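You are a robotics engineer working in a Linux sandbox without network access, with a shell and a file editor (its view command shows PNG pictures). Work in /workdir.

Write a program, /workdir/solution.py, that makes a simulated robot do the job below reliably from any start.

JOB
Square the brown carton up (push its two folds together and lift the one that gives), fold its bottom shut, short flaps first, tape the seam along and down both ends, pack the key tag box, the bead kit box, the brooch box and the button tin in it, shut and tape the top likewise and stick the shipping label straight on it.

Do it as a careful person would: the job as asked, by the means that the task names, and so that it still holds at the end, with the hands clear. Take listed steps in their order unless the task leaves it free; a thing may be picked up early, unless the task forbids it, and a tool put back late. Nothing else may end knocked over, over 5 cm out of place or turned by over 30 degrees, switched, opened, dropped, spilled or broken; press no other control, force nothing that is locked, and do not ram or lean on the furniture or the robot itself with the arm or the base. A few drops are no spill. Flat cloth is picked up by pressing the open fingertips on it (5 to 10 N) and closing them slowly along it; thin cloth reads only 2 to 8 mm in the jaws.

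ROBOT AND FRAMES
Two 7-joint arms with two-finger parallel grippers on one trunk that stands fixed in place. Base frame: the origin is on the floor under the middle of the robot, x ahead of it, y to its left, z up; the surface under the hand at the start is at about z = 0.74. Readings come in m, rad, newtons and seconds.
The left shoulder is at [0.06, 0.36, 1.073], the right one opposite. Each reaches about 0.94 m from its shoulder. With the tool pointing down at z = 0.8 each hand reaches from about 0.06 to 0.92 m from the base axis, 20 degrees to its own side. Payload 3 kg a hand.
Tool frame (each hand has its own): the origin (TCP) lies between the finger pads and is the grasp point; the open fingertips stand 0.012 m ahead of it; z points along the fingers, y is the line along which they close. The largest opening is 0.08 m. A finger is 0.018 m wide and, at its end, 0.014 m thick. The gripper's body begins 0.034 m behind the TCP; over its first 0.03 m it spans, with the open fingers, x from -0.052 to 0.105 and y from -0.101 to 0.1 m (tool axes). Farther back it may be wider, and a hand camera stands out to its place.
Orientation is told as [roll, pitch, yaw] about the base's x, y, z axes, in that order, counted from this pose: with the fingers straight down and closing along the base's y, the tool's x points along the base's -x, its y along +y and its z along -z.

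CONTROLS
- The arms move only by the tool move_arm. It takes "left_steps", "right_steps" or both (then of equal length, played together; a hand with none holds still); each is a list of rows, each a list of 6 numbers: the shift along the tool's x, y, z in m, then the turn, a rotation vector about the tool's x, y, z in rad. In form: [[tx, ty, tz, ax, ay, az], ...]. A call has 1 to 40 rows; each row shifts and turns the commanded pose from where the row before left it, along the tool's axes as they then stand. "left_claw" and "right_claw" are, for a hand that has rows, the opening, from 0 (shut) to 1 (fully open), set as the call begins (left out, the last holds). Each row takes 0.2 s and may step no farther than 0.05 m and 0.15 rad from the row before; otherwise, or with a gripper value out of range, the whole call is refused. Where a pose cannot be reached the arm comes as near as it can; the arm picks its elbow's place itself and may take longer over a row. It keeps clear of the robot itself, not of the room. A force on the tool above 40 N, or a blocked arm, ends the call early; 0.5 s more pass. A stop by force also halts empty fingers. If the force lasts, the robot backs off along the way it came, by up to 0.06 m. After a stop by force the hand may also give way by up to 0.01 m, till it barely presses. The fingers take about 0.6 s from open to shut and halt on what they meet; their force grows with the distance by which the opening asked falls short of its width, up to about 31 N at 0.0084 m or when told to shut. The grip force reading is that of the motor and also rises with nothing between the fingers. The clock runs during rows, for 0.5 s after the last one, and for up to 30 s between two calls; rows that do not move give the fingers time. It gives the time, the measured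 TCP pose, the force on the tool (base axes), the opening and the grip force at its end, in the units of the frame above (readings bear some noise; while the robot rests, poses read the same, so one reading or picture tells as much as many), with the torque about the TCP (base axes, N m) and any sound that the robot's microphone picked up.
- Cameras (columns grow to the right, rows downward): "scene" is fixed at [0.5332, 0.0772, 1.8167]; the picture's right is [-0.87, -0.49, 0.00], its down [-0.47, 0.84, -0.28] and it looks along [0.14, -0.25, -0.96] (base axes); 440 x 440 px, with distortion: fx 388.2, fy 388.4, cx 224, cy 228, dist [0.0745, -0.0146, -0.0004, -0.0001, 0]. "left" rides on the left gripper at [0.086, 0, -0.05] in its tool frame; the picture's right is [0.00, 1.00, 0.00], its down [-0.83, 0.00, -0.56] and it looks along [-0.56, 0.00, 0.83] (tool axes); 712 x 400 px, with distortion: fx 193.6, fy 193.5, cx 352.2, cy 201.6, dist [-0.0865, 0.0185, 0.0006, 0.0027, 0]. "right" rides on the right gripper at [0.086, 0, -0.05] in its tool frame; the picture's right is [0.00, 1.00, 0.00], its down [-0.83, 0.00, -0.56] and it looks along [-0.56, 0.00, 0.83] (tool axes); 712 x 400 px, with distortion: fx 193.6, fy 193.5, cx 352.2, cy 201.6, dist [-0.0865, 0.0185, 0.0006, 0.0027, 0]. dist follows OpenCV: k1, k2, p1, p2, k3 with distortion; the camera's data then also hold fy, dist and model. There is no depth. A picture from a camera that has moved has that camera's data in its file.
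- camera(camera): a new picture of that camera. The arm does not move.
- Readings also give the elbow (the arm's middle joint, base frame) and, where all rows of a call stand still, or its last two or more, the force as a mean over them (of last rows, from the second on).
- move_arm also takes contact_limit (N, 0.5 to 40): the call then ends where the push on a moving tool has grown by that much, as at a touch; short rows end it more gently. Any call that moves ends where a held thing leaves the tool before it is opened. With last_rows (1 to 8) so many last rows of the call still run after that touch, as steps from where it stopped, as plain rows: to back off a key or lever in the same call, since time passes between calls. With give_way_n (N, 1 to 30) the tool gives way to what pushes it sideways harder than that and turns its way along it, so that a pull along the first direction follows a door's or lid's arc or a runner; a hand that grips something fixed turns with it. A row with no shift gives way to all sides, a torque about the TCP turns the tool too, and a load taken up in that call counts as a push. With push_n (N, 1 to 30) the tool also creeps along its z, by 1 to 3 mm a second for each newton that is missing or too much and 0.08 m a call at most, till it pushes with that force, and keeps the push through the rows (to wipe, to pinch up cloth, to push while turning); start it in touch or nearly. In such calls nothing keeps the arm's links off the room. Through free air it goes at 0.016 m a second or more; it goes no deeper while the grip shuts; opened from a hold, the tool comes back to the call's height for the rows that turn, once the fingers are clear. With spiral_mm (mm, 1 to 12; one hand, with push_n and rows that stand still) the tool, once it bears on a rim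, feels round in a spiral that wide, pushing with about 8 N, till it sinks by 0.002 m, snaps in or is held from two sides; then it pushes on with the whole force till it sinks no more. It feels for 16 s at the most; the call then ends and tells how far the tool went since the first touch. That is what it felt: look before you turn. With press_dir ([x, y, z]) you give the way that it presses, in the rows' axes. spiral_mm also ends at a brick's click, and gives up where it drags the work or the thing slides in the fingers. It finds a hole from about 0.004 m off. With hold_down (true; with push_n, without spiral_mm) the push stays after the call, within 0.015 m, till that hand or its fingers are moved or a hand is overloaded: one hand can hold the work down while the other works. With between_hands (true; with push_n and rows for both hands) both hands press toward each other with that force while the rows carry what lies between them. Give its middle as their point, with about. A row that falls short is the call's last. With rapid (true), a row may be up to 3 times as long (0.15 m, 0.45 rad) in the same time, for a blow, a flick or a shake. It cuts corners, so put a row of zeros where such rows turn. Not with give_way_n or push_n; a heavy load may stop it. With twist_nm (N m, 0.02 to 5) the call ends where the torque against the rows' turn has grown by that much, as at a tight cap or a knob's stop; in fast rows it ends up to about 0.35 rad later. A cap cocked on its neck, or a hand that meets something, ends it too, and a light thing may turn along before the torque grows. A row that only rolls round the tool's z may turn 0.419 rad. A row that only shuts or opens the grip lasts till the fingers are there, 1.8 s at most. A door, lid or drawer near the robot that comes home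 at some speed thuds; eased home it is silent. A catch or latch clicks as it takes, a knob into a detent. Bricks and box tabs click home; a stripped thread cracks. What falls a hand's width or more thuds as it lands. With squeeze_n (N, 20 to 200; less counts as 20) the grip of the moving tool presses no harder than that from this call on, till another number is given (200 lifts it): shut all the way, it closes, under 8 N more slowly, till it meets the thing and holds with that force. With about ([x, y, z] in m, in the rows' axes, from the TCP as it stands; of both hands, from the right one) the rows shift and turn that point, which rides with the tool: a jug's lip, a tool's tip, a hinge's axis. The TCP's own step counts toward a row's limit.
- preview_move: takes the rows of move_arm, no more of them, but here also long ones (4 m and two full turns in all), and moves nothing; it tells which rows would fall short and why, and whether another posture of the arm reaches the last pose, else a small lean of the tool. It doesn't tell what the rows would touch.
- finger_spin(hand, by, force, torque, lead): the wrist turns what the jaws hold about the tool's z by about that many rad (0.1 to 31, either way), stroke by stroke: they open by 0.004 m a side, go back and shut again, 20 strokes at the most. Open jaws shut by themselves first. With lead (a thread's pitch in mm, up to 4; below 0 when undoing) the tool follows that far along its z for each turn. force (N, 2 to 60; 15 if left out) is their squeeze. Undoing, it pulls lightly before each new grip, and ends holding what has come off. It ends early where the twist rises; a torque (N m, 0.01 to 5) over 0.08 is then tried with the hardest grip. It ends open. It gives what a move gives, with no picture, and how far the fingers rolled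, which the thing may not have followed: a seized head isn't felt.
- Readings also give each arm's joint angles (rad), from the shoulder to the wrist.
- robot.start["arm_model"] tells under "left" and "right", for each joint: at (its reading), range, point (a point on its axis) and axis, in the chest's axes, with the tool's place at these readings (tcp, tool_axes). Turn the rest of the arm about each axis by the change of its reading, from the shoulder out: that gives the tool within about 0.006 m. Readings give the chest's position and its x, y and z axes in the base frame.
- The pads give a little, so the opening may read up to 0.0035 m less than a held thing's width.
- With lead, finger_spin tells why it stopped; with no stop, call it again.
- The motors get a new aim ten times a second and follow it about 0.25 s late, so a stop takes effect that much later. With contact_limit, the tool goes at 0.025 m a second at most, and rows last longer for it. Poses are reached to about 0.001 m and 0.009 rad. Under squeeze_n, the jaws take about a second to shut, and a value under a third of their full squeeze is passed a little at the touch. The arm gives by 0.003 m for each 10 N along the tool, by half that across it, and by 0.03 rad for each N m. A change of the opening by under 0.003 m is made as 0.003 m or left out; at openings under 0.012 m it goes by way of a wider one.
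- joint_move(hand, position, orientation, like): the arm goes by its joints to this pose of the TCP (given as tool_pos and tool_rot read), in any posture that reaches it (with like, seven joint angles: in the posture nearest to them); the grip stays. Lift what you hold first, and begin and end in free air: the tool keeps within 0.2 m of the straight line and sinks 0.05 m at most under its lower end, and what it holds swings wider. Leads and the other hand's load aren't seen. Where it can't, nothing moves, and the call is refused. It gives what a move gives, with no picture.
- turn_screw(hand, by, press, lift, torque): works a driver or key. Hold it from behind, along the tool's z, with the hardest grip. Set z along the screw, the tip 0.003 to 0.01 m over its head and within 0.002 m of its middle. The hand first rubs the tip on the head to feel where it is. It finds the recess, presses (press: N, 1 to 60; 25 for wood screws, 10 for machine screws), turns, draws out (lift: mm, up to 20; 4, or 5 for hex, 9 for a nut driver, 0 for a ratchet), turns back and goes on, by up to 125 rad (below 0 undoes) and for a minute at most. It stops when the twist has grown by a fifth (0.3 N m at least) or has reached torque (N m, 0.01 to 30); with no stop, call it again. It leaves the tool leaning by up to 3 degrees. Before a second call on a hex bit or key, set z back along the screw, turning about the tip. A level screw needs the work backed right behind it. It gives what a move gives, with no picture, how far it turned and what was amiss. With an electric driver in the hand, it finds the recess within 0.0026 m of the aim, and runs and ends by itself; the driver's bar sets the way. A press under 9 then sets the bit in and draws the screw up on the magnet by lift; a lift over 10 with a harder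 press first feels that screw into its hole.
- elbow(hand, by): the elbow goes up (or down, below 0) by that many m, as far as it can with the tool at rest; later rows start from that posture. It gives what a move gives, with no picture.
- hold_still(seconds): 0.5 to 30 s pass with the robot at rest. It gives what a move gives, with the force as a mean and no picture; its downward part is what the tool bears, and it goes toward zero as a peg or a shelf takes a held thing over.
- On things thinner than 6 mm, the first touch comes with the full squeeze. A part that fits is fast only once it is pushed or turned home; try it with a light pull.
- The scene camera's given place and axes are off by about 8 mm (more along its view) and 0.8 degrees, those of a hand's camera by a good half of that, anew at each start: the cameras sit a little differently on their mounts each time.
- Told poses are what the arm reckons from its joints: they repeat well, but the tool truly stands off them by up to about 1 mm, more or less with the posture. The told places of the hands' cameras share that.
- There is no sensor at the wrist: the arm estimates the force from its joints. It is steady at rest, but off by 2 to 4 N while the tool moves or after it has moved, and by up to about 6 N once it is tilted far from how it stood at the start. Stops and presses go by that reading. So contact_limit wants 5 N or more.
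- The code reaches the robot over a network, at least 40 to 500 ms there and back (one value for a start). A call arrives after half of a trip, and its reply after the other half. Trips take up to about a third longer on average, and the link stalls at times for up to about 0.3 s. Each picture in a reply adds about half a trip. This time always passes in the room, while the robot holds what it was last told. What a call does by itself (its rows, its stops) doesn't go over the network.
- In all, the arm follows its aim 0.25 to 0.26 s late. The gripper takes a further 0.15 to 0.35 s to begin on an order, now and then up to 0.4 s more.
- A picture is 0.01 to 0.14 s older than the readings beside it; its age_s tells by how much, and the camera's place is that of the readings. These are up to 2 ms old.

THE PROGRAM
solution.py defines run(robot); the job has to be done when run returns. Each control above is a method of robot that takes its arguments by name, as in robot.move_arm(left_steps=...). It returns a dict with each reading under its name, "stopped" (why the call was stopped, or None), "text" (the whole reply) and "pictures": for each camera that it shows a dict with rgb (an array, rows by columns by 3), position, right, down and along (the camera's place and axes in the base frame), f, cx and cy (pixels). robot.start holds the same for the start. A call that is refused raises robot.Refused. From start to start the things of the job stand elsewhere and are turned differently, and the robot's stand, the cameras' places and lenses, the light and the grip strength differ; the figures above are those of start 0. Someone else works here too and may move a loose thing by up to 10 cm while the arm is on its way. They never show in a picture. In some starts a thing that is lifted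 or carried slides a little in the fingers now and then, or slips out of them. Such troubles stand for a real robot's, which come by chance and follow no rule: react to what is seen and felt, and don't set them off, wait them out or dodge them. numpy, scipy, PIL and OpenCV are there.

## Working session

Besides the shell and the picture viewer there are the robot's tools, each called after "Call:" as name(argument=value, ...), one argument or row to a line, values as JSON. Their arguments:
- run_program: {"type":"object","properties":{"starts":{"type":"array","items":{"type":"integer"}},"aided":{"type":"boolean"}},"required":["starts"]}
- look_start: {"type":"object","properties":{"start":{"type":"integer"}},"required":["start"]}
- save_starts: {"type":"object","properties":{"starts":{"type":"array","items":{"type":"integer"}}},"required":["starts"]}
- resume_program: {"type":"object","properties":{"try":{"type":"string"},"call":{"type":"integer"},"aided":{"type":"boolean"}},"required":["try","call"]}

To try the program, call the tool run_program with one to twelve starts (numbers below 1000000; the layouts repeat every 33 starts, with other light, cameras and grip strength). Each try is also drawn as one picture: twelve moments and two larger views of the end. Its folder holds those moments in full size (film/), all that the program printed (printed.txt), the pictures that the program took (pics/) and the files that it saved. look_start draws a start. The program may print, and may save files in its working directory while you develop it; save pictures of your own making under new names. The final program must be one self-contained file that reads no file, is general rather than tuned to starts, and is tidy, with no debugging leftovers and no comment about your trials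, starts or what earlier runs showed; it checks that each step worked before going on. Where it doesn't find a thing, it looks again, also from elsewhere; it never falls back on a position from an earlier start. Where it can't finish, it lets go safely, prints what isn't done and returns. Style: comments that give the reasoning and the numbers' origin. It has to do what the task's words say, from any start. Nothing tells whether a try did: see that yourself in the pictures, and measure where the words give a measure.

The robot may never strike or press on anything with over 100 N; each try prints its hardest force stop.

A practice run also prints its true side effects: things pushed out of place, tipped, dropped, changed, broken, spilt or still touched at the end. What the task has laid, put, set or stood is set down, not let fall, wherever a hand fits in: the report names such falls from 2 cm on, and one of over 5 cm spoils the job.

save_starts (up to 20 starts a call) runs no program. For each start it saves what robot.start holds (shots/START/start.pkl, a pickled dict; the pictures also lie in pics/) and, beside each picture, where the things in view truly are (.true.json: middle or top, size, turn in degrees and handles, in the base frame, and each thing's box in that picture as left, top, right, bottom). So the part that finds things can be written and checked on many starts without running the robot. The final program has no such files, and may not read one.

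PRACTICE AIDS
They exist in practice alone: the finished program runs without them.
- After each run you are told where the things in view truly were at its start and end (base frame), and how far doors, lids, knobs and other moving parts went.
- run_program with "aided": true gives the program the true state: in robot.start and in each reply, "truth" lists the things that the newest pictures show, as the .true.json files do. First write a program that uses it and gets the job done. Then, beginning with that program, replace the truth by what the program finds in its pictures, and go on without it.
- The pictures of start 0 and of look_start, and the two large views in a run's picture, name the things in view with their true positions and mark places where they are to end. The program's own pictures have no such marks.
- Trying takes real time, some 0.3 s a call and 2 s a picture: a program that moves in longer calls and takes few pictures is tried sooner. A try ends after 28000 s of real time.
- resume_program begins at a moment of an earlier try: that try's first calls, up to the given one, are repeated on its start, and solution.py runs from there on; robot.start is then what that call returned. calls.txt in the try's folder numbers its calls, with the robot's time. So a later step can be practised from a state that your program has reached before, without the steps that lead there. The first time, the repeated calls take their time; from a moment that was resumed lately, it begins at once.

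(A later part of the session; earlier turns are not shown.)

```bash
cd /workdir && cat src/a_geom.py src/b_arm.py
```

```text
from contextlib import suppress
from itertools import count

import cv2
import numpy as np
from scipy import ndimage, optimize
from scipy.spatial.transform import Rotation

# ---------------------------------------------------------------- geometry
# Poses are 4 x 4 matrices, lengths are in metres and angles in degrees unless said otherwise.

UP = np.array([0., 0., 1.])
TABLE = 0.74


class Trouble(Exception):
    """A step did not work and cannot be made good."""


class Slipped(Trouble):
    """What a hand held has left it."""


class Hindered(Trouble):
    """A hand has stopped short of its aim without touching anything, as it does before the other arm."""


def vec(*values):
    return np.array(values, float)


def unit(v):
    return np.asarray(v, float) / np.linalg.norm(v)


def sind(angle):
    return np.sin(np.radians(angle))


def cosd(angle):
    return np.cos(np.radians(angle))


def heading(v):
    return np.degrees(np.arctan2(v[1], v[0]))


def wrap(angle, period=360):
    return (angle + period / 2) % period - period / 2


def turn(axis, angle):
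    return Rotation.from_rotvec(unit(axis) * np.radians(angle)).as_matrix()


def pose(place=(0, 0, 0), rotation=np.eye(3)):
    T = np.eye(4)
    T[:3, :3], T[:3, 3] = rotation, place
    return T


def level(x, y, z, yaw):
    return pose((x, y, z), turn(UP, yaw))


def inv(T):
    return pose(-T[:3, :3].T @ T[:3, 3], T[:3, :3].T)


def at(T, points):
    return np.asarray(points, float) @ T[:3, :3].T + T[:3, 3]


def shifted(T, offset):
    return pose(T[:3, 3] + offset, T[:3, :3])


def raised(T, height):
    return shifted(T, UP * height)


def backed(T, distance):
    """The tool pose T drawn back along its fingers."""
    return T @ pose((0, 0, -distance))


def axes(z, x):
    """The rotation with that z axis whose x axis lies as near to x as it can."""
    z = unit(z)
    x = unit(np.asarray(x, float) - np.dot(x, z) * z)
    return np.column_stack([x, np.cross(z, x), z])


def placed(point, rotation, local):
    """The pose with that rotation which brings its own point `local` to `point`."""
    return pose(np.asarray(point, float) - rotation @ np.asarray(local, float), rotation)


def about(point, axis, angle):
    return placed(point, turn(axis, angle), point)


def angle_between(A, B):
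    return np.degrees(np.arccos(np.clip((np.trace(A[:3, :3].T @ B[:3, :3]) - 1) / 2, -1, 1)))


def distance(A, B):
    return np.linalg.norm(A[:3, 3] - B[:3, 3])


def blend(A, B, share):
    spin = Rotation.from_matrix(A[:3, :3].T @ B[:3, :3]).as_rotvec()
    return pose(A[:3, 3] + share * (B[:3, 3] - A[:3, 3]),
                A[:3, :3] @ Rotation.from_rotvec(spin * share).as_matrix())


def pieces(A, B, step, spin):
    return max(1, int(np.ceil(max(distance(A, B) / step, angle_between(A, B) / spin) - 1e-3)))


def densify(path, step=0.02, spin=4):
    dense = [path[0]]
    for A, B in zip(path, path[1:]):
        n = pieces(A, B, step, spin)
        dense += [blend(A, B, (i + 1) / n) for i in range(n)]
    return dense


def sweep(first, last, step):
    """Values from first to last, both included, no farther apart than step."""
    return np.linspace(first, last, max(1, int(np.ceil(abs(last - first) / step - 1e-6))) + 1)


# ---------------------------------------------------------------- the arms
# The rows of move_arm are followed by the least joint motion, so where the joints end up depends on
# the posture that a path is begun in. Paths are therefore rehearsed on this model of the arm (link
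# lengths and ranges as in robot.start["arm_model"], the ranges less 0.035 rad that the arm keeps off).

HANDS = ('left', 'right')
DOWN = np.diag([-1., 1., -1.])          # the tool's axes at orientation [0, 0, 0]
JOINT_LOW = vec(-2.862, -1.728, -2.862, 0.105, -2.862, -0.576, -3.648)
JOINT_HIGH = vec(2.862, 1.728, 2.862, 3.037, 2.862, 3.124, 2.077)
SHOULDER = {'left': vec(0.06, 0.36, 1.073), 'right': vec(0.06, -0.36, 1.073)}
MIRROR = {'left': vec(-1, 1, -1, 1, -1, 1, -1), 'right': np.ones(7)}
LINKS = np.array([(0, 0, 0), (0, 0, 0), (0, 0, 0.316), (0.0825, 0, 0), (-0.0825, 0, 0.384), (0, 0, 0),
                  (-0.088, 0, 0.107)])
FLANGE = 0.1                            # from the last joint to the TCP
SAFE_HEIGHT = 1.1                       # a hand is clear of all that stands on the table from here up


def spins(k, angles):
    """Rotations about the coordinate axis k by an array of angles in rad."""
    i, j = (k + 1) % 3, (k + 2) % 3
    R = np.zeros(np.shape(angles) + (3, 3))
    R[..., k, k] = 1
    R[..., i, i] = R[..., j, j] = np.cos(angles)
    R[..., j, i] = np.sin(angles)
    R[..., i, j] = -np.sin(angles)
    return R


def chain(hand, Q):
    """For postures Q (n x 7): the tool's axes and place, and each joint's place and axis."""
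    R, p = np.eye(3)[None], np.tile(SHOULDER[hand], (len(Q), 1))
    places, directions = [], []
    for i in range(7):
        k = 1 if i % 2 else 2
        p = p + R @ LINKS[i]
        R = R @ spins(k, Q[:, i] * MIRROR[hand][i])
        places.append(p)
        directions.append(R[:, :, k] * MIRROR[hand][i])
    return R, p + R[:, :, 2] * FLANGE, np.stack(places, 1), np.stack(directions, 1)


def postures(hand, T, samples=48):
    """Postures that reach T: the last joint is sampled and the other six follow in closed form."""
    q7 = np.tile(np.linspace(JOINT_LOW[6], JOINT_HIGH[6], samples), 2)
    branch = np.repeat([1., -1.], samples)
    R6 = T[:3, :3] @ spins(2, -q7 * MIRROR[hand][6])
    reach = SHOULDER[hand] - T[:3, 3] + R6 @ (LINKS[6] + UP * FLANGE)
    upper, fore = LINKS[2] + LINKS[3], LINKS[4]
    a, b = np.linalg.norm(upper), np.linalg.norm(fore)
    with np.errstate(invalid='ignore'):
        q4 = (np.pi - np.arccos((a * a + b * b - (reach * reach).sum(1)) / (2 * a * b))
              + np.arctan2(upper[0], upper[2]) + np.arctan2(-fore[0], fore[2]))
        v4 = spins(1, -q4) @ -upper - fore
        v6 = np.einsum('nji,nj->ni', R6, reach)
        q6 = np.arctan2(-v6[:, 0], v6[:, 2]) + branch * np.arccos(v4[:, 2] / np.hypot(v6[:, 0], v6[:, 2]))
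    q6 = wrap(q6 - 1.3, 2 * np.pi) + 1.3
    u = np.einsum('nij,nj->ni', spins(1, q6), v6)
    q5 = wrap(np.arctan2(v4[:, 1], v4[:, 0]) - np.arctan2(u[:, 1], u[:, 0]), 2 * np.pi)
    S = R6 @ spins(1, -q6) @ spins(2, -q5) @ spins(1, -q4)
    Q = np.vstack([np.c_[np.arctan2(s * S[:, 1, 2], s * S[:, 0, 2]), s * np.arccos(np.clip(S[:, 2, 2], -1, 1)),
                         np.arctan2(s * S[:, 2, 1], -s * S[:, 2, 0]), q4, q5, q6, q7 * MIRROR[hand][6]]
                   for s in (1, -1)]) * MIRROR[hand]
    return Q[np.isfinite(Q).all(1)]


def freedom(hand, Q, avoid=()):
    """What is left of each range, in rad, and of the room round elbow and forearm (0.2 m count as 1 rad): the
    room to the trunk, to the table and to the boxes in `avoid`, each given by its frame and half sizes."""
    left = np.minimum(Q - JOINT_LOW, JOINT_HIGH - Q)
    left[:, 3] = np.minimum(left[:, 3], Q[:, 3] - 0.6)      # the arm is straight at 0.47 rad
    _, _, places, directions = chain(hand, Q)
    elbow, wrist = places[:, 3], places[:, 4]
    # The forearm is 0.05 m thick round these points; toward the wrist it is cranked to the inner side.
    forearm = np.array([wrist + MIRROR[hand][0] * (aside * directions[:, 5] - back * directions[:, 4])
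                        for back, aside in ((0, -0.02), (0, 0.08), (0.1, 0.07), (0.2, 0.04))])
    room = [np.hypot(*elbow[:, :2].T) - 0.2, elbow[:, 2] - 0.88, np.hypot(*wrist[:, :2].T) - 0.25,
            forearm[..., 2].min(0) - TABLE - 0.05]
    room += [np.linalg.norm(np.maximum(np.abs(at(inv(frame), forearm)) - half, 0), axis=2).min(0) - 0.05
             for frame, half in avoid]
    return np.c_[left, 5 * np.transpose(room)]


def follow(hand, Q, path, avoid=()):
    """Yields postures, joint places and freedoms along the path as the arm would go it from each of Q."""
    Q = np.array(Q, float).reshape(-1, 7)
    for T in densify(path):
        before = Q
        for _ in range(2):
            R, p, places, directions = chain(hand, Q)
            D = T[:3, :3] @ R.transpose(0, 2, 1)
            error = np.c_[T[:3, 3] - p, 0.15 * (D[:, 2, 1] - D[:, 1, 2]), 0.15 * (D[:, 0, 2] - D[:, 2, 0]),
                          0.15 * (D[:, 1, 0] - D[:, 0, 1])]
            J = np.concatenate([np.cross(directions, p[:, None] - places), 0.3 * directions], 2)
            Q = Q + (J @ np.linalg.solve(J.transpose(0, 2, 1) @ J + 2.5e-5 * np.eye(6), error[..., None]))[..., 0]
        # Near a singular posture the joints race or the tool falls behind; both count as lost freedom.
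        yield Q, places, np.c_[freedom(hand, Q, avoid), 2 * (0.5 - np.abs(Q - before).max(1)),
                               1 - 250 * np.linalg.norm(error, axis=1)]


def rehearse(hand, Q, path, avoid=()):
    """The least freedom along the path for each starting posture; below 0 the path is not followed."""
    return np.min([free.min(1) for _, _, free in follow(hand, Q, path, avoid)], 0)


def best_posture(hand, path, avoid=()):
    """The posture to begin the path in, with its least freedom."""
    Q = postures(hand, path[0])
    Q = Q[freedom(hand, Q).min(1) > -0.1]
    if not len(Q):
        return None, -9.
    least = rehearse(hand, Q, path, avoid)
    return Q[least.argmax()], least.max()


class Arms:
    """Moves the hands along paths of absolute poses and keeps the newest readings."""

    def __init__(self, robot):
        self.robot, self.now, self.fixtures = robot, robot.start, []
        self.aim = {hand: self.measured(hand) for hand in HANDS}

    def measured(self, hand):
        tilt = Rotation.from_euler('xyz', self.now[hand + '_tool_rot']).as_matrix()
        return pose(self.now[hand + '_tool_pos'], tilt @ DOWN)

    def force(self, hand):
        return np.array(self.now[hand + '_contact_force'])

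    def width(self, hand):
        return self.now[hand + '_width']

    def joints(self, hand):
        return np.array(self.now[hand + '_joint angles'])

    def move(self, paths, step=0.04, spin=7, opening=None, dwell=0, **options):
        """Takes each hand of `paths` through its poses, in step with the other, in rows of at most `step`
        and `spin`. Returns whether a touch that was asked for ended the move."""
        paths = {hand: [path] if isinstance(path, np.ndarray) else path for hand, path in paths.items()}
        dense = {hand: [self.aim[hand]] for hand in paths}
        for goals in zip(*paths.values()):
            n = max(pieces(dense[hand][-1], goal, step, spin) for hand, goal in zip(paths, goals))
            for hand, goal in zip(paths, goals):
                begin = dense[hand][-1]
                dense[hand] += [blend(begin, goal, (i + 1) / n) for i in range(n)]
        dense = {hand: path + [path[-1]] * dwell for hand, path in dense.items()}
        claws = {hand + '_claw': float(np.clip(gap / 0.08, 0, 1)) for hand, gap in (opening or {}).items()}
        for first in range(0, len(next(iter(dense.values()))) - 1, 40):
            part = {hand: path[first:first + 41] for hand, path in dense.items()}
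            steps = {hand + '_steps': [self.row(A, B) for A, B in zip(path, path[1:])] for hand, path in part.items()}
            self.now = self.robot.move_arm(**steps, **claws, **options)
            claws = {}
            if self.arrive({hand: path[-1] for hand, path in part.items()}, 'contact_limit' in options):
                return True
        return False

    def arrive(self, goals, touch=False):
        """Takes note of how a move ended. Gives whether it was by a touch, and raises what else has stopped it."""
        stopped = self.now['stopped']
        # The arm gives 0.3 mm a newton; what lies beyond twice that was not reached.
        short = [hand for hand, T in goals.items() if angle_between(self.measured(hand), T) > 4
                 or distance(self.measured(hand), T) > 0.006 + np.linalg.norm(self.force(hand)) / 1500]
        self.aim.update({hand: self.measured(hand) if stopped or short else T for hand, T in goals.items()})
        if stopped and 'left the tool' in stopped:
            raise Slipped('what was held has left the hand')
        if stopped and not touch:
            raise Trouble(stopped)
        if short and not stopped:
            raise Hindered('the %s hand fell short' % short[0])
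        return bool(stopped)

    @staticmethod
    def row(A, B):
        D = inv(A) @ B
        return [float(v) for v in (*D[:3, 3], *Rotation.from_matrix(D[:3, :3]).as_rotvec())]

    def grip(self, opening, **options):
        self.move({hand: self.aim[hand] for hand in opening}, opening=opening, **options)

    def swing(self, hand, T, posture):
        """Goes to T in the given posture, by the joints."""
        orientation = Rotation.from_matrix(T[:3, :3] @ DOWN).as_euler('xyz')
        try:
            self.now = self.robot.joint_move(hand=hand, position=T[:3, 3].tolist(), orientation=orientation.tolist(),
                                             like=posture.tolist())
        except self.robot.Refused:
            raise Hindered('the %s arm finds no way' % hand)
        self.arrive({hand: T})

    @staticmethod
    def overhead(hand, T):
        """The pose from which T is come down on: at a safe height, and no farther out than is easily reached."""
        wrist = at(T, (0, 0, -0.2)) + UP * max(0., SAFE_HEIGHT - T[2, 3])
        out = (wrist - SHOULDER[hand]) * (1, 1, 0)
        excess = max(0., np.linalg.norm(out) - np.sqrt(max(0.68 ** 2 - (wrist[2] - SHOULDER[hand][2]) ** 2, 0.1)))
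        return shifted(T, wrist - at(T, (0, 0, -0.2)) - excess * unit(out))

    def ease(self, hand, path, avoid=()):
        """The freedom that a path leaves the arm at best."""
        return best_posture(hand, [self.overhead(hand, path[0])] + path, [*self.fixtures, *avoid])[1]

    def easiest(self, hand, paths, avoid=(), enough=9):
        """The number of the first path that leaves the arm enough freedom, or of the one that leaves it most."""
        return int(np.argmax([min(self.ease(hand, path, avoid), enough) for path in paths]))

    def prepare(self, hand, path, avoid=()):
        """Brings a free hand over the beginning of a path, in a posture that can go all of it."""
        way, avoid = [self.overhead(hand, self.aim[hand]), self.overhead(hand, path[0])], [*self.fixtures, *avoid]
        direct = rehearse(hand, self.joints(hand), [self.aim[hand]] + way + path, avoid)[0]
        posture, best = (None, direct) if direct > 0.45 else best_posture(hand, way[1:] + path, avoid)
        if direct > best - min(0.15, abs(best) / 4):
            self.move({hand: way})
        else:
            self.move({hand: way[0]})
            self.swing(hand, way[1], posture)

    def prepare_all(self, paths, middle, avoid=()):
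        """Prepares the hands in turn, first the one nearest to the middle, unless the other arm is in its way."""
        order = sorted(paths, key=lambda hand: np.linalg.norm(self.aim[hand][:2, 3] - middle))
        try:
            for hand in order:
                self.prepare(hand, paths[hand], avoid)
        except Hindered:
            for hand in order[::-1]:
                self.prepare(hand, paths[hand], avoid)
```

```bash
cd /workdir && cat src/c_poses.py; cat dev/drive.py dev/hooks.py
```

```text
# ---------------------------------------------------------------- the things, and how the hands meet them
# The flat carton's frame lies on the table under its middle: x runs from the fold that gives when it
# is lifted to the other fold, y toward the top flaps. The box's frame lies in its middle: x runs
# along the seam toward the right hand, z toward the flaps that are up. Sizes are the things' own.

LEN, WID, HGT, FLAP, CARD = 0.22, 0.15, 0.101, 0.075, 0.0035
END, SIDE, TOP = LEN / 2 + CARD, WID / 2 + CARD, HGT / 2 + CARD     # outer faces, from the box's middle
ON_FLAPS, ON_BOTTOM = TABLE + FLAP + HGT / 2, TABLE + 0.052         # heights of the standing box's middle
FLAPS = {'right': (1, 0), 'left': (-1, 0), 'far': (0, 1), 'near': (0, -1)}      # outward, in the box's frame
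WORK_YAW, TAPE_YAW, LABEL_YAW = -87, -53, -38       # headings of the seam at which the arms have most freedom
# Each of the goods has its colour and its half sizes; the fingers close along its y.
GOODS = {'bead kit box': ('purple', vec(0.0425, 0.024, 0.017)), 'brooch box': ('pink', vec(0.025, 0.03, 0.016)),
         'key tag box': ('green', vec(0.045, 0.0225, 0.014)), 'button tin': ('yellow', vec(0.0255, 0.0255, 0.014))}
LABEL, LABEL_HEIGHT = vec(0.057, 0.038), TABLE + 0.075      # its half sizes, and where it lies on the feeder
LABEL_GOAL, SLANTS = pose((0, -0.034, TOP)), (0, -12, 12, -25)      # on one long flap, as the leaflet shows it
SPIN_RANGE, DRAG_RANGE = (-124, -30), (-105, -45)      # headings that the line between the hands may have
TIP = vec(-0.009, 0, 0.012)             # the fingertips' edge on the side away from the camera
FINGERTIP = vec(0, 0, 0.012)
OUTWARD = {'left': -1, 'right': 1}      # each hand's side, along the carton's x


def together(stages):
    """Turns a list of poses for both hands into a path for each hand."""
    return {hand: [stage[hand] for stage in stages] for hand in stages[0]}


def rolled(frame, angle):
    return frame @ pose(rotation=turn((1, 0, 0), angle))


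def leaning(lean, camera):
    """The fingers down and by `lean` toward the level direction `camera`, on which side the camera is."""
    return axes(vec(*camera, 0) * sind(lean) - UP * cosd(lean), vec(*camera, 0) * cosd(lean) + UP * sind(lean))


def drag_pose(hand, frame, reach, height):
    """Shut fingertips `height` over the flat carton, `reach` to their side of the frame."""
    end = OUTWARD[hand]
    return frame @ placed((end * reach, 0, 2 * CARD + height), leaning(0, (end, 0)), FINGERTIP)


def fold_poses(flat, angle, press, rise=0., down=0.):
    """The hands on the two folds when the tube is open by `angle` and its lower wall rises by `rise`
    toward the left. They press `press` into the folds, and the right hand `down` along its wall."""
    span = LEN + 0.002
    foot = vec(span / 2 - WID / 2 * cosd(min(angle, 90)), 0, CARD)      # keeps the tube's middle in place
    wall = vec(cosd(angle - rise), 0, sind(angle - rise))
    left_fold = foot + span * vec(-cosd(rise), 0, sind(rise))
    right_fold = foot + (WID - down) * wall
    # The left hand leans back before the rising wall, but keeps its camera higher than the goods. In the
    # end the wall lies against the hand's body, 0.043 m beside and 0.057 m behind the fingertips.
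    back = np.clip(angle - 50, 0, 20)
    height = 0.018 * sind(back) + np.interp(angle, (45, 70), (0, 0.012))
    slope = cosd(angle) / sind(angle) if angle > 45 else 1.
    body = (height + 0.043 * sind(back) + 0.057 * cosd(back)) * slope - 0.043 * cosd(back) + 0.057 * sind(back)
    left = left_fold + vec(press - CARD * sind(angle) + min(height * slope, body), 0, height - CARD)
    # The right hand leans over the tube and hooks its fingers round the fold, to push it down as well.
    over = np.interp(angle, (35, 75), (0, 44))
    lap = np.interp(angle, (40, 70), (CARD, 0.009))
    right = right_fold + vec(CARD * sind(angle) - press, 0, 0.6 * CARD * sind(over))
    return {'left': flat @ placed(left, leaning(-back, (-1, 0)), TIP),
            'right': flat @ placed(right, leaning(over, (1, 0)), TIP - (0, 0, lap))}


def clamp_pose(hand, box, along, press, near):
    """A hand with its open fingertips end-on against its end wall, `along` from the middle toward the box's z,
    where its camera is. Set across the wall's width, the four fingertips also hold the tube square. They
    slip if they lean much, so the wrist is only 10 degrees higher and `near` degrees nearer to the robot."""
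    end, camera = OUTWARD[hand], box[:3, 2]
    lean = camera @ (10 * UP + near * np.cross(box[:3, 0], UP))
    # At 0.04 m from the middle, the hand's body clears the table while the box lies on its side.
    point = at(box, (end * (END - press + 0.009 * abs(sind(lean))), 0.04, along))
    return placed(point, axes(-end * cosd(lean) * box[:3, 0] - sind(lean) * camera, camera), FINGERTIP)


def roll_paths(hand, box, goal, along):
    """A hand's ways of clamping the box, taking it up, round its seam by a quarter turn and down to `goal`."""
    high = TABLE + np.hypot(SIDE, HGT / 2 + FLAP) + 0.025
    first, last = raised(box, high - box[2, 3]), raised(goal, high - goal[2, 3])
    way = [box] + [blend(first, last, share) for share in sweep(0, 1, 1 / 9)] + [goal]
    return [[clamp_pose(hand, box, along, -0.025, near)] + [clamp_pose(hand, T, along, 0.006, near) for T in way]
            + [clamp_pose(hand, goal, along, -0.02, near)] for near in (-8, 0, 8)]


def on_flap(flap, angle, radius):
    """The point of the box that lies `radius` from a flap's crease when that is folded in by `angle`."""
    outward = vec(*FLAPS[flap], 0)
    crease = outward * (END - CARD / 2, SIDE - CARD / 2, 0) + UP * HGT / 2
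    return crease + radius * (UP * cosd(angle) - outward * sind(angle))


def flap_pose(box, flap, angle, radius=FLAP + 0.0005, beside=0.):
    """The right hand's fingertips on the outside of a flap that is folded by `angle`: `radius` from its crease
    and then `beside` outward. They press down by 0.003 m, which is 8 N and keeps the light box in place."""
    outward = vec(*FLAPS[flap], 0)
    face = outward * cosd(angle) + UP * sind(angle)
    point = on_flap(flap, angle, radius) + face * CARD / 2 + outward * beside - UP * 0.003
    if outward[0]:
        # Leaning so, the hand with its camera fits between the upright long flaps down to 0.02 m under the rim.
        return box @ placed(point + (0, 0.013, -CARD), leaning(24, (0, 1)), TIP)
    # A lean lifts the camera over the far flap, which is folded first.
    return box @ placed(point, leaning(15 if flap == 'near' else 0, (0, 1)), FINGERTIP)


def brace_pose(box, height):
    """The right hand's open fingertips `height` over the edge of the upright right flap, leaning out of the way."""
    return box @ placed(on_flap('right', 0, FLAP + height), leaning(-22, (1, 0)), FINGERTIP)


def opening_pose(box, angle):
    """The left hand's fingertips as they draw the near flap outward to `angle` (below 0): first by its edge,
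    pressing on it, and farther round with their own edge on its inner face."""
    radius = np.interp(angle, (-115, -85, -50, 0), (0.068, 0.07, FLAP - 0.002, FLAP + 0.0005))
    lift = 0.009 * max(0., -cosd(angle) / sind(-angle)) if angle < -90 else 0.
    return box @ placed(on_flap('near', angle, radius) + (-0.062, 0, lift - 0.003), leaning(0, (0, -1)), FINGERTIP)


def raising_pose(box, angle, radius=0.064):
    """The left hand's fingertips outside the near flap, leaning so that they can get under it."""
    return box @ placed(on_flap('near', angle, radius), turn(UP, -40) @ leaning(-30, (0, -1)), FINGERTIP)


def spin_pose(hand, frame, reach):
    """A hand with its open fingers against the wall that lies `reach` to its side of the frame. Only their
    flat sides grip, so the right hand stands upright; the left one leans out, to leave the wrists room."""
    end = OUTWARD[hand]
    lean, roll, depth = (2, 8, 0.022) if hand == 'right' else (-25, 20, 0.03)
    return frame @ placed((end * reach, 0, TOP - depth), turn((1, 0, 0), roll) @ leaning(lean, (end, 0)), TIP)


def hold_pose(box, height):
    """The left hand with one finger on each long flap, leaning away from where the gun comes."""
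    return box @ placed((-0.09, 0, TOP + height), leaning(45, (1, 0)), TIP)


# The gun's frame lies in its middle: x from the handle to the roller, z up while it lies on the table.
# It is taken next to the roll, where the roller has the least leverage on the grip.
GUN_GRIP = pose((-0.04, -0.0165, 0), leaning(28, (1, 0)))
ROLLER, ROLLER_RADIUS, GUN_MIDDLE = vec(0.141, -0.05, 0), 0.012, 0.029
ROLL, ROLL_RADIUS = vec(0.038, 0.007, 0), 0.055


def gun_pose(box, x, z, lean):
    """The gun with its roller's rim x beyond the box's end and z over its top, and its handle `lean` ahead."""
    rotation = axes((0, -1, 0), (sind(lean), 0, -cosd(lean)))
    return box @ placed((END + ROLLER_RADIUS + x, 0, TOP + ROLLER_RADIUS + z), rotation, ROLLER)


def tape_way(box):
    """The gun's way: down beside the end wall, up it, round the corner without touching it, along the seam
    to beyond its middle, and up till the tape parts. The leans keep the roll off the box and the table."""
    return [gun_pose(box, *stage) for stage in (
        (0.04, 0.07, -56), (0.012, -0.064, -56), (0.006, -0.012, -56), (0, 0.01, -35), (-0.024, 0.008, -10),
        (-0.14, 0, -10), (-0.095, 0.11, -20))]


def packing_pose(box, y, height):
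    """Where one of the goods lies across the box, with its middle at that y and that height over the table."""
    return box @ level(0, y, TABLE + height - box[2, 3], 90)


def pinch_pose(frame, x, z, pitch, slant):
    """Shut fingertips, one over the other, at x and z of a label's frame (x runs toward the end that isn't held).
    Their pads slope down by `pitch`. Turning them in their own plane, by `slant`, doesn't bend the label."""
    ahead = vec(cosd(pitch), 0, -sind(pitch)) * cosd(slant) + (0, sind(slant), 0)
    return frame @ placed((x, 0, z), axes(ahead, (0, 1, 0)), FINGERTIP)


def peel_path(label, slant):
    """The lower finger goes under the end that the feeder holds out; from the fourth pose on the label is drawn up.
    The pitch lets the hand's body clear the table."""
    return [pinch_pose(label, x, z, 42, slant) for x, z in (
        (-0.09, 0.13), (-0.09, 0.05), (-0.06, 0.013), (-0.038, 0.01), (-0.035, 0.02), (-0.02, 0.06), (-0.02, 0.14))]


def lay_path(goal, slant):
    """The label hangs at 50 degrees. Its free end is set down first, and the rest follows on an arc round it.
    The last two poses take the fingers away."""
    arc = [(LABEL[0] - 0.096 * cosd(angle), 0.096 * sind(angle), 42) for angle in (50, 42, 34, 26)]
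    path = [pinch_pose(goal, *stage, slant)
            for stage in arc + [(-0.034, 0.028, 48), (-0.036, 0.019, 55), (-0.07, 0.02, 55), (-0.15, 0.1, 55)]]
    return [raised(path[0], 0.06), raised(path[0], 0.01)] + path


def rub_pose(frame, x, z):
    """The right hand's open fingertips across a label that lies at that frame, leaning away from the left hand."""
    return frame @ placed((x, 0, z), leaning(-20, (1, 0)), (0.009, 0, 0.012))


def grasp_pose(name, spin, offset, depth, lean=0., tilt=0.):
    """The left hand on one of the goods, in its frame: `offset` from its middle toward the camera, with the
    fingertips `depth` under its top."""
    rotation = turn((1, 0, 0), tilt) @ leaning(lean, (-1, 0))
    return level(0, 0, 0, spin) @ pose((-offset, 0, GOODS[name][1][2] + FINGERTIP[2] - depth), rotation)


def view_pose(target, azimuth, distance=0.42, lean=20):
    """A hand whose camera looks at the target from that far, toward `azimuth`. The target is 12 degrees over
    the picture's middle, where the fingers don't hide it."""
    ahead = vec(cosd(azimuth), sind(azimuth), 0)
    eye = target - distance * (ahead * sind(lean + 22) - UP * cosd(lean + 22))
    return placed(eye, leaning(-lean, -ahead[:2]), (0.086, 0, -0.05))


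def hand_points(opening):
    """Points on the outside of fingers, body, camera and wrist, in the tool's frame."""
    fingers = [(x, side * (opening / 2 + y), z) for x in (-0.01, 0.01) for side in (-1, 1)
               for y, z in ((0, 0.012), (0.014, 0.012), (0.02, -0.01), (0.026, -0.03))]
    body = [(x, y, z) for x, z in ((-0.032, -0.034), (0.032, -0.034), (-0.032, -0.1), (0.032, -0.1))
            for y in sweep(-0.1, 0.1, 0.025)]
    camera = [(x, y, z) for x, z in ((-0.052, -0.045), (0.065, -0.056), (0.101, -0.056), (0.11, -0.075))
              for y in (-0.025, 0, 0.025)]
    wrist = [(0.05 * cosd(a), 0.05 * sind(a), z) for a in range(0, 360, 45) for z in (-0.13, -0.19, -0.25)]
    return np.array(fingers + body + camera + wrist)


def hand_boxes(tools):
    """Body, camera and wrist of a hand at these poses, with the 0.01 m that the robot keeps its arms apart."""
    return [(T @ pose((x, 0, z)), half) for T in tools for x, z, half in (
        (0, -0.067, (0.045, 0.11, 0.045)), (0.05, -0.075, (0.07, 0.035, 0.035)), (0, -0.18, (0.06, 0.06, 0.09)))]


def clearance(points, things):
    """How far the points keep from things that are given as boxes, by their frames and half sizes."""
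    return min(np.min((np.abs(at(inv(frame), points)) - half).max(-1)) for frame, half in things)


def work_points():
    """Points of hands, carton and tape roll where they come near the table, for work at the origin."""
    flat, upright, low = (level(0, 0, z, WORK_YAW) for z in (TABLE, ON_FLAPS, ON_BOTTOM))
    lying = rolled(raised(flat, SIDE), 90)
    tools = [T for angle in (0, 45, 90) for T in fold_poses(flat, angle, -0.012).values()]
    for hand in HANDS:
        tools += [clamp_pose(hand, box, along, press, 0) for press in (-0.025, 0.006) for box, along in
                  ((lying, 0.035), (lying, -0.02), (rolled(upright, 180), -0.02), (low, 0.035))]
        tools += [spin_pose(hand, level(0, 0, ON_BOTTOM, yaw), END + 0.025) for yaw in sweep(*SPIN_RANGE, 15)]
    return np.vstack([at(T, hand_points(0.04)) for T in tools] + [flat_points(flat)]
                     + [drum(flat, 0, np.hypot(END, SIDE) + 0.01, 0.001)]
                     + [drum(gun, ROLL, ROLL_RADIUS, 0.03) for gun in tape_way(level(0, 0, ON_BOTTOM, TAPE_YAW))[:2]])


def flat_points(flat):
    return at(flat, [(x, y, 0.005) for x in sweep(-0.187, 0.187, 0.04) for y in sweep(-0.126, 0.126, 0.04)])
import base64, zlib, traceback, sys
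P=None; RECORD=[]; SUP=[0]; USE_TRUTH=False
def _wrapfit():
    global fit
    f=fit
    def g(*a,**k):
        r=f(*a,**k); SUP[0]=r[1]; return r
    fit=g
_wrapfit()
_picture=Job.picture
def picture(self,hand):
    v=_picture(self,hand); v.n=P.n; v.k=P.k-1; v.truth={n:P.truth[n] for n in P.fresh}; return v
Job.picture=picture
def seen_truth(views):
    T={}
    for v in views: T.update(getattr(v,'truth',{}))
    return T
def record(name,views,args,res):
    RECORD.append(dict(name=name,ordinals=[getattr(v,'k',0) for v in views],pics=[(getattr(v,'n',0),v.hand) for v in views],mounts={h:m.copy() for h,m in views[0].mounts.items()},tables={v.hand:v.table for v in views},args=args,res=res,truth=seen_truth(views)))
    pickle.dump(RECORD,open('record.pkl','wb'))
def errtext(F,c,yaw,per):
    if F is None: return 'NONE s%.2f'%SUP[0]
    return 'e %.1f %.1f %.1f s%.2f'%(*(1000*(F[:2,3]-np.array(c[:2]))),wrap(heading(F[:3,0])-yaw,per),SUP[0])
def rigid(fname,truthof):
    f=globals()[fname]
    def g(views,table,*a,**k):
        F=f(views,table,*a,**k); t=truthof(seen_truth(views),*a); record(fname,views,(a,k),F)
        log('  SEE#%d'%P.n,fname[5:],*a,'at',None if F is None else np.round(np.r_[F[:2,3],heading(F[:3,0])],3),errtext(F,*t) if t else 's%.2f'%SUP[0])
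        return F
    globals()[fname]=g
def t_flat(T):
    if 'brown carton' in T: t=T['brown carton']; return at(level(*t['centre'],t['yaw']),(0.075,0,0)),t['yaw'],360
def t_named(n,add=0,per=360):
    return lambda T:(T[n]['centre'],T[n]['yaw']+add,per) if n in T else None
rigid('find_flat',t_flat); rigid('find_gun',t_named('red tape gun')); rigid('find_label',t_named('shipping label',90))
rigid('find_good',lambda T,n:t_named(n,90*('brooch' in n),180 if 'tin' not in n else 1e-3)(T))
def t_box(T,guess):
    c={n:np.array(T[n]['centre']) for n in ('brown carton','back wall','left wall','right wall') if n in T}
    if 'brown carton' in c and 'back wall' in c: m=(c['brown carton']+c['back wall'])/2
    elif 'left wall' in c and 'right wall' in c: m=(c['left wall']+c['right wall'])/2
    else: return None
    u=np.array(T['back wall']['pivot'])-c['back wall'] if 'back wall' in T else turn(UP,T['brown carton']['yaw'])[:,0] if 'brown carton' in T else c['right wall']-c['left wall']
    g=heading(guess[:3,0]); B=level(*m,g+wrap(heading(u)-g,180)); fl={}
    for n,t in T.items():
        if n.endswith('flap'):
            p=at(inv(B),t['pivot'])
            if p[2]>0.03: fl[max(FLAPS,key=lambda f:np.dot(FLAPS[f],p[:2]/(END,SIDE)))]=t['now']
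    walls=[T[n]['now'] for n in ('left wall','back wall','right wall') if n in T]
    return B,[fl.get(f,np.nan) for f in FLAPS],walls
_find_carton=find_carton
def find_carton(views,frame_of,guess,upper,lower):
    res=_find_carton(views,frame_of,guess,upper,lower); t=t_box(seen_truth(views),guess); lying=frame_of(guess,0)[2,2]<0.5
    record('find_carton',views,(lying,guess,np.array(upper),lower),res); upper=upper[0]
    out='NONE s%.2f'%SUP[0] if res is None else 'at %s skew %.0f flaps %s'%(fmt(np.round(np.r_[res[0][:2,3],heading(res[0][:3,0])],3)),res[1],fmt(np.round(res[2])))
    if t:
        B,fl,walls=t; out+=' '+errtext(None if res is None else res[0],B[:3,3],heading(B[:3,0]),180)+' true z%.3f %s walls %s'%(B[2,3],fmt(np.round(fl)),fmt(np.round(walls)))
        if USE_TRUTH:
            good=level(*B[:2,3],guess[2,3],heading(B[:3,0]))
            if res is None or distance(res[0],good)>0.004 or angle_between(res[0],good)>3: out+=' USED TRUTH'; res=(good,0,np.array(upper,float))
            if not lying: res=(res[0],res[1],np.where(np.isfinite(fl),fl,upper))
    elif res is not None: out+=' s%.2f'%SUP[0]
    log('  SEE#%d'%P.n,'tube' if lying else 'box',out)
    return res
def logged(fname,text):
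    f=globals()[fname]
    def g(view,*a):
        r=f(view,*a); V=view if isinstance(view,list) else [view]; record(fname,V,a,r); log('  CHECK#%d'%P.n,fname,text(view,r,*a)); return r
    globals()[fname]=g
def _t(view,r,box,end):
    line=[(end*x,TOP) for x in sweep(0,0.1,0.01)]+[(end*END,TOP-z) for z in sweep(0.01,0.035,0.005)]
    b=view.read(view.tint[...,1],view.pixels(at(box,[[(x,y,z) for x,z in line] for y in (-0.008,0.008,-0.05,0.05)]))); d=b[:2]-b[2:]
    return '%d %s top %.2f wall %.2f share %.2f'%(end,r,np.median(d[:,:11]),np.median(d[:,11:]),np.mean(d<-0.15))
logged('taped',_t)
def _b(view,r,box,name):
    x,y=np.meshgrid(sweep(-0.1,0.1,0.001),sweep(-0.07,0.07,0.001))
    return '%s %s %d'%(name[:4],r,ndimage.binary_opening(view.read(view.shows(GOODS[name][0]),view.pixels(at(box,np.dstack([x,y,0*x+HGT/2]))))>0.5).sum())
logged('in_box',_b)
logged('on_feeder',lambda view,r,label:'%s %.2f'%(r,np.nanmedian(view.read(view.light,view.pixels(at(label,[[(x,y,0) for x in sweep(-0.02,0.05,0.005)] for y in sweep(-0.03,0.03,0.005)]))))))
logged('find_stuck_label',lambda V,r,goal:'NONE s%.2f'%SUP[0] if r is None else 'off %s %.1f s%.2f'%(fmt(np.round((inv(goal)@r)[:2,3],3)),heading((inv(goal)@r)[:3,0]),SUP[0]))
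def save_state(job,k):
    d={n:v for n,v in job.__dict__.items() if n not in ('robot','arms','views')}
    pickle.dump(dict(job=d,tables=[v.table for v in job.views.values()],aim=job.arms.aim,now={k:v for k,v in job.arms.now.items() if k not in('pictures','truth')},n=P.n,step=k),open('state_%02d.pkl'%k,'wb'))
def run(robot):
    global P
    S=pickle.loads(zlib.decompress(base64.b64decode(STATE))) if STATE else None
    P=Proxy(robot,S['n'] if S else 0)
    if S:
        job=Job.__new__(Job); job.__dict__.update(dict(leaflet=[],expected=[],gun_astray=None,gun_way=None)); job.__dict__.update(S['job']); job.robot=P; P.start=S['now']; job.arms=Arms(P); job.arms.aim=S['aim']; job.arms.fixtures=job.fixtures() if S['step'] else []
        job.views={h:type('V',(),dict(table=t)) for h,t in zip(HANDS,S['tables'])}
        for h in HANDS: job.picture(h)
    else: job=Job(P)
    for k,(name,step) in enumerate(job.steps()):
        if S and k<S['step'] or k>LAST: continue
        save_state(job,k); log('STEP',k,name,'call',P.n,'t%.0f'%job.arms.now['time_s'],'site',job.site)
        def watched():
            try: step()
            except Exception as e:
                log('FAILED',name,repr(e)[:120],' < '.join('%s:%d'%(f.name,f.lineno) for f in traceback.extract_tb(e.__traceback__)[::-1][:5])); P.tell('scene'); FAILS.append(k)
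                if FAILS.count(k)>=GIVE_UP or not isinstance(e,Trouble): raise SystemError(repr(e)[:100])
                raise
        try:
            if not job.attempt(name,watched): log('GAVE UP'); return
        except SystemError as e:
            log('GAVE UP'); print('GAVE UP',name,e); return
        if k==0: log('  mounts',*[np.round(m*(1e3,1e3,1e3,57.3,57.3,57.3),2) for m in job.mounts.values()],'front %.3f'%job.front,*[np.round(np.r_[at(F,(-.15,0,-.2))[:2],h[1]],3) for F,h in job.leaflet])
    save_state(job,min(k,LAST)+1); log('DONE t%.0f'%job.arms.now['time_s'])
FAILS=[]; GIVE_UP=3
def print(*a,**k):
    import builtins
    builtins.print(*([x[:110] if isinstance(x,str) else x for x in a] if 'file' not in k else a),**k)
import pickle, json, time
LOG=open('log.txt','a')
def fmt(x):
    if isinstance(x,np.ndarray): return '['+' '.join(('%.4f'%v).rstrip('0').rstrip('.') for v in x.ravel())+']'
    if isinstance(x,float): return '%.4g'%x
    return str(x)
def log(*a):
    print(*[fmt(x) for x in a],file=LOG); LOG.flush()
class Proxy:
    """logs each call"""
    def __init__(s,robot,base=0):
        s.r=robot; s.start=robot.start; s.Refused=robot.Refused; s.n=base; s.k=0; s.truth={}; s.fresh=[]; s.note(robot.start); s.quiet=False
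    def note(s,r):
        if r.get('truth') is not None:
            s.fresh=[t['name'].replace('brown carton ','') for t in r['truth']]
            for n,t in zip(s.fresh,r['truth']): s.truth[n]=t
    def __getattr__(s,name):
        def f(**kw):
            try: r=getattr(s.r,name)(**kw)
            except s.Refused as e:
                log('  REFUSED',name,str(e)[:200]); s.n+=1; raise
            s.n+=1
            if name=='camera': s.k+=1; s.note(r); return r
            if name=='preview_move': return r
            hs=[h for h in HANDS if h+'_steps' in kw or kw.get('hand')==h]
            out='#%d t%.0f %s'%(s.n,r['time_s'],'' if name=='move_arm' else name)
            for h in hs:
                out+=' %s %s F%s w%.4f'%(h[0].upper(),fmt(np.round(r[h+'_tool_pos'],3)),fmt(np.round(r[h+'_contact_force'],1)),r[h+'_width'])
                if name=='joint_move': out+=' q'+fmt(np.round(r[h+'_joint angles'],2))
            extra=[l for l in r['text'].split('\n') if l and not l.startswith(('time_s','left','right','chest','stops so far'))]
            log(out,('>> '+' | '.join(extra)[:200]) if extra else '')
            return r
        return f
    def tell(s,c='scene',tag=''):
        s.camera(camera=c); T=s.truth; out=[]
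        for n in s.fresh:
            if 'now' in T[n]: out.append('%s=%.0f'%(''.join(w[0] for w in n.split()),T[n]['now']))
        out.sort()
        for n in ('brown carton','red tape gun'):
            if n in s.fresh: out.append('%s %s yaw %s tilt %s'%(n.split()[-1],T[n]['centre'],T[n]['yaw'],T[n]['tilt']))
        log('  TRUTH#%d'%s.n,tag,' '.join(out))
```

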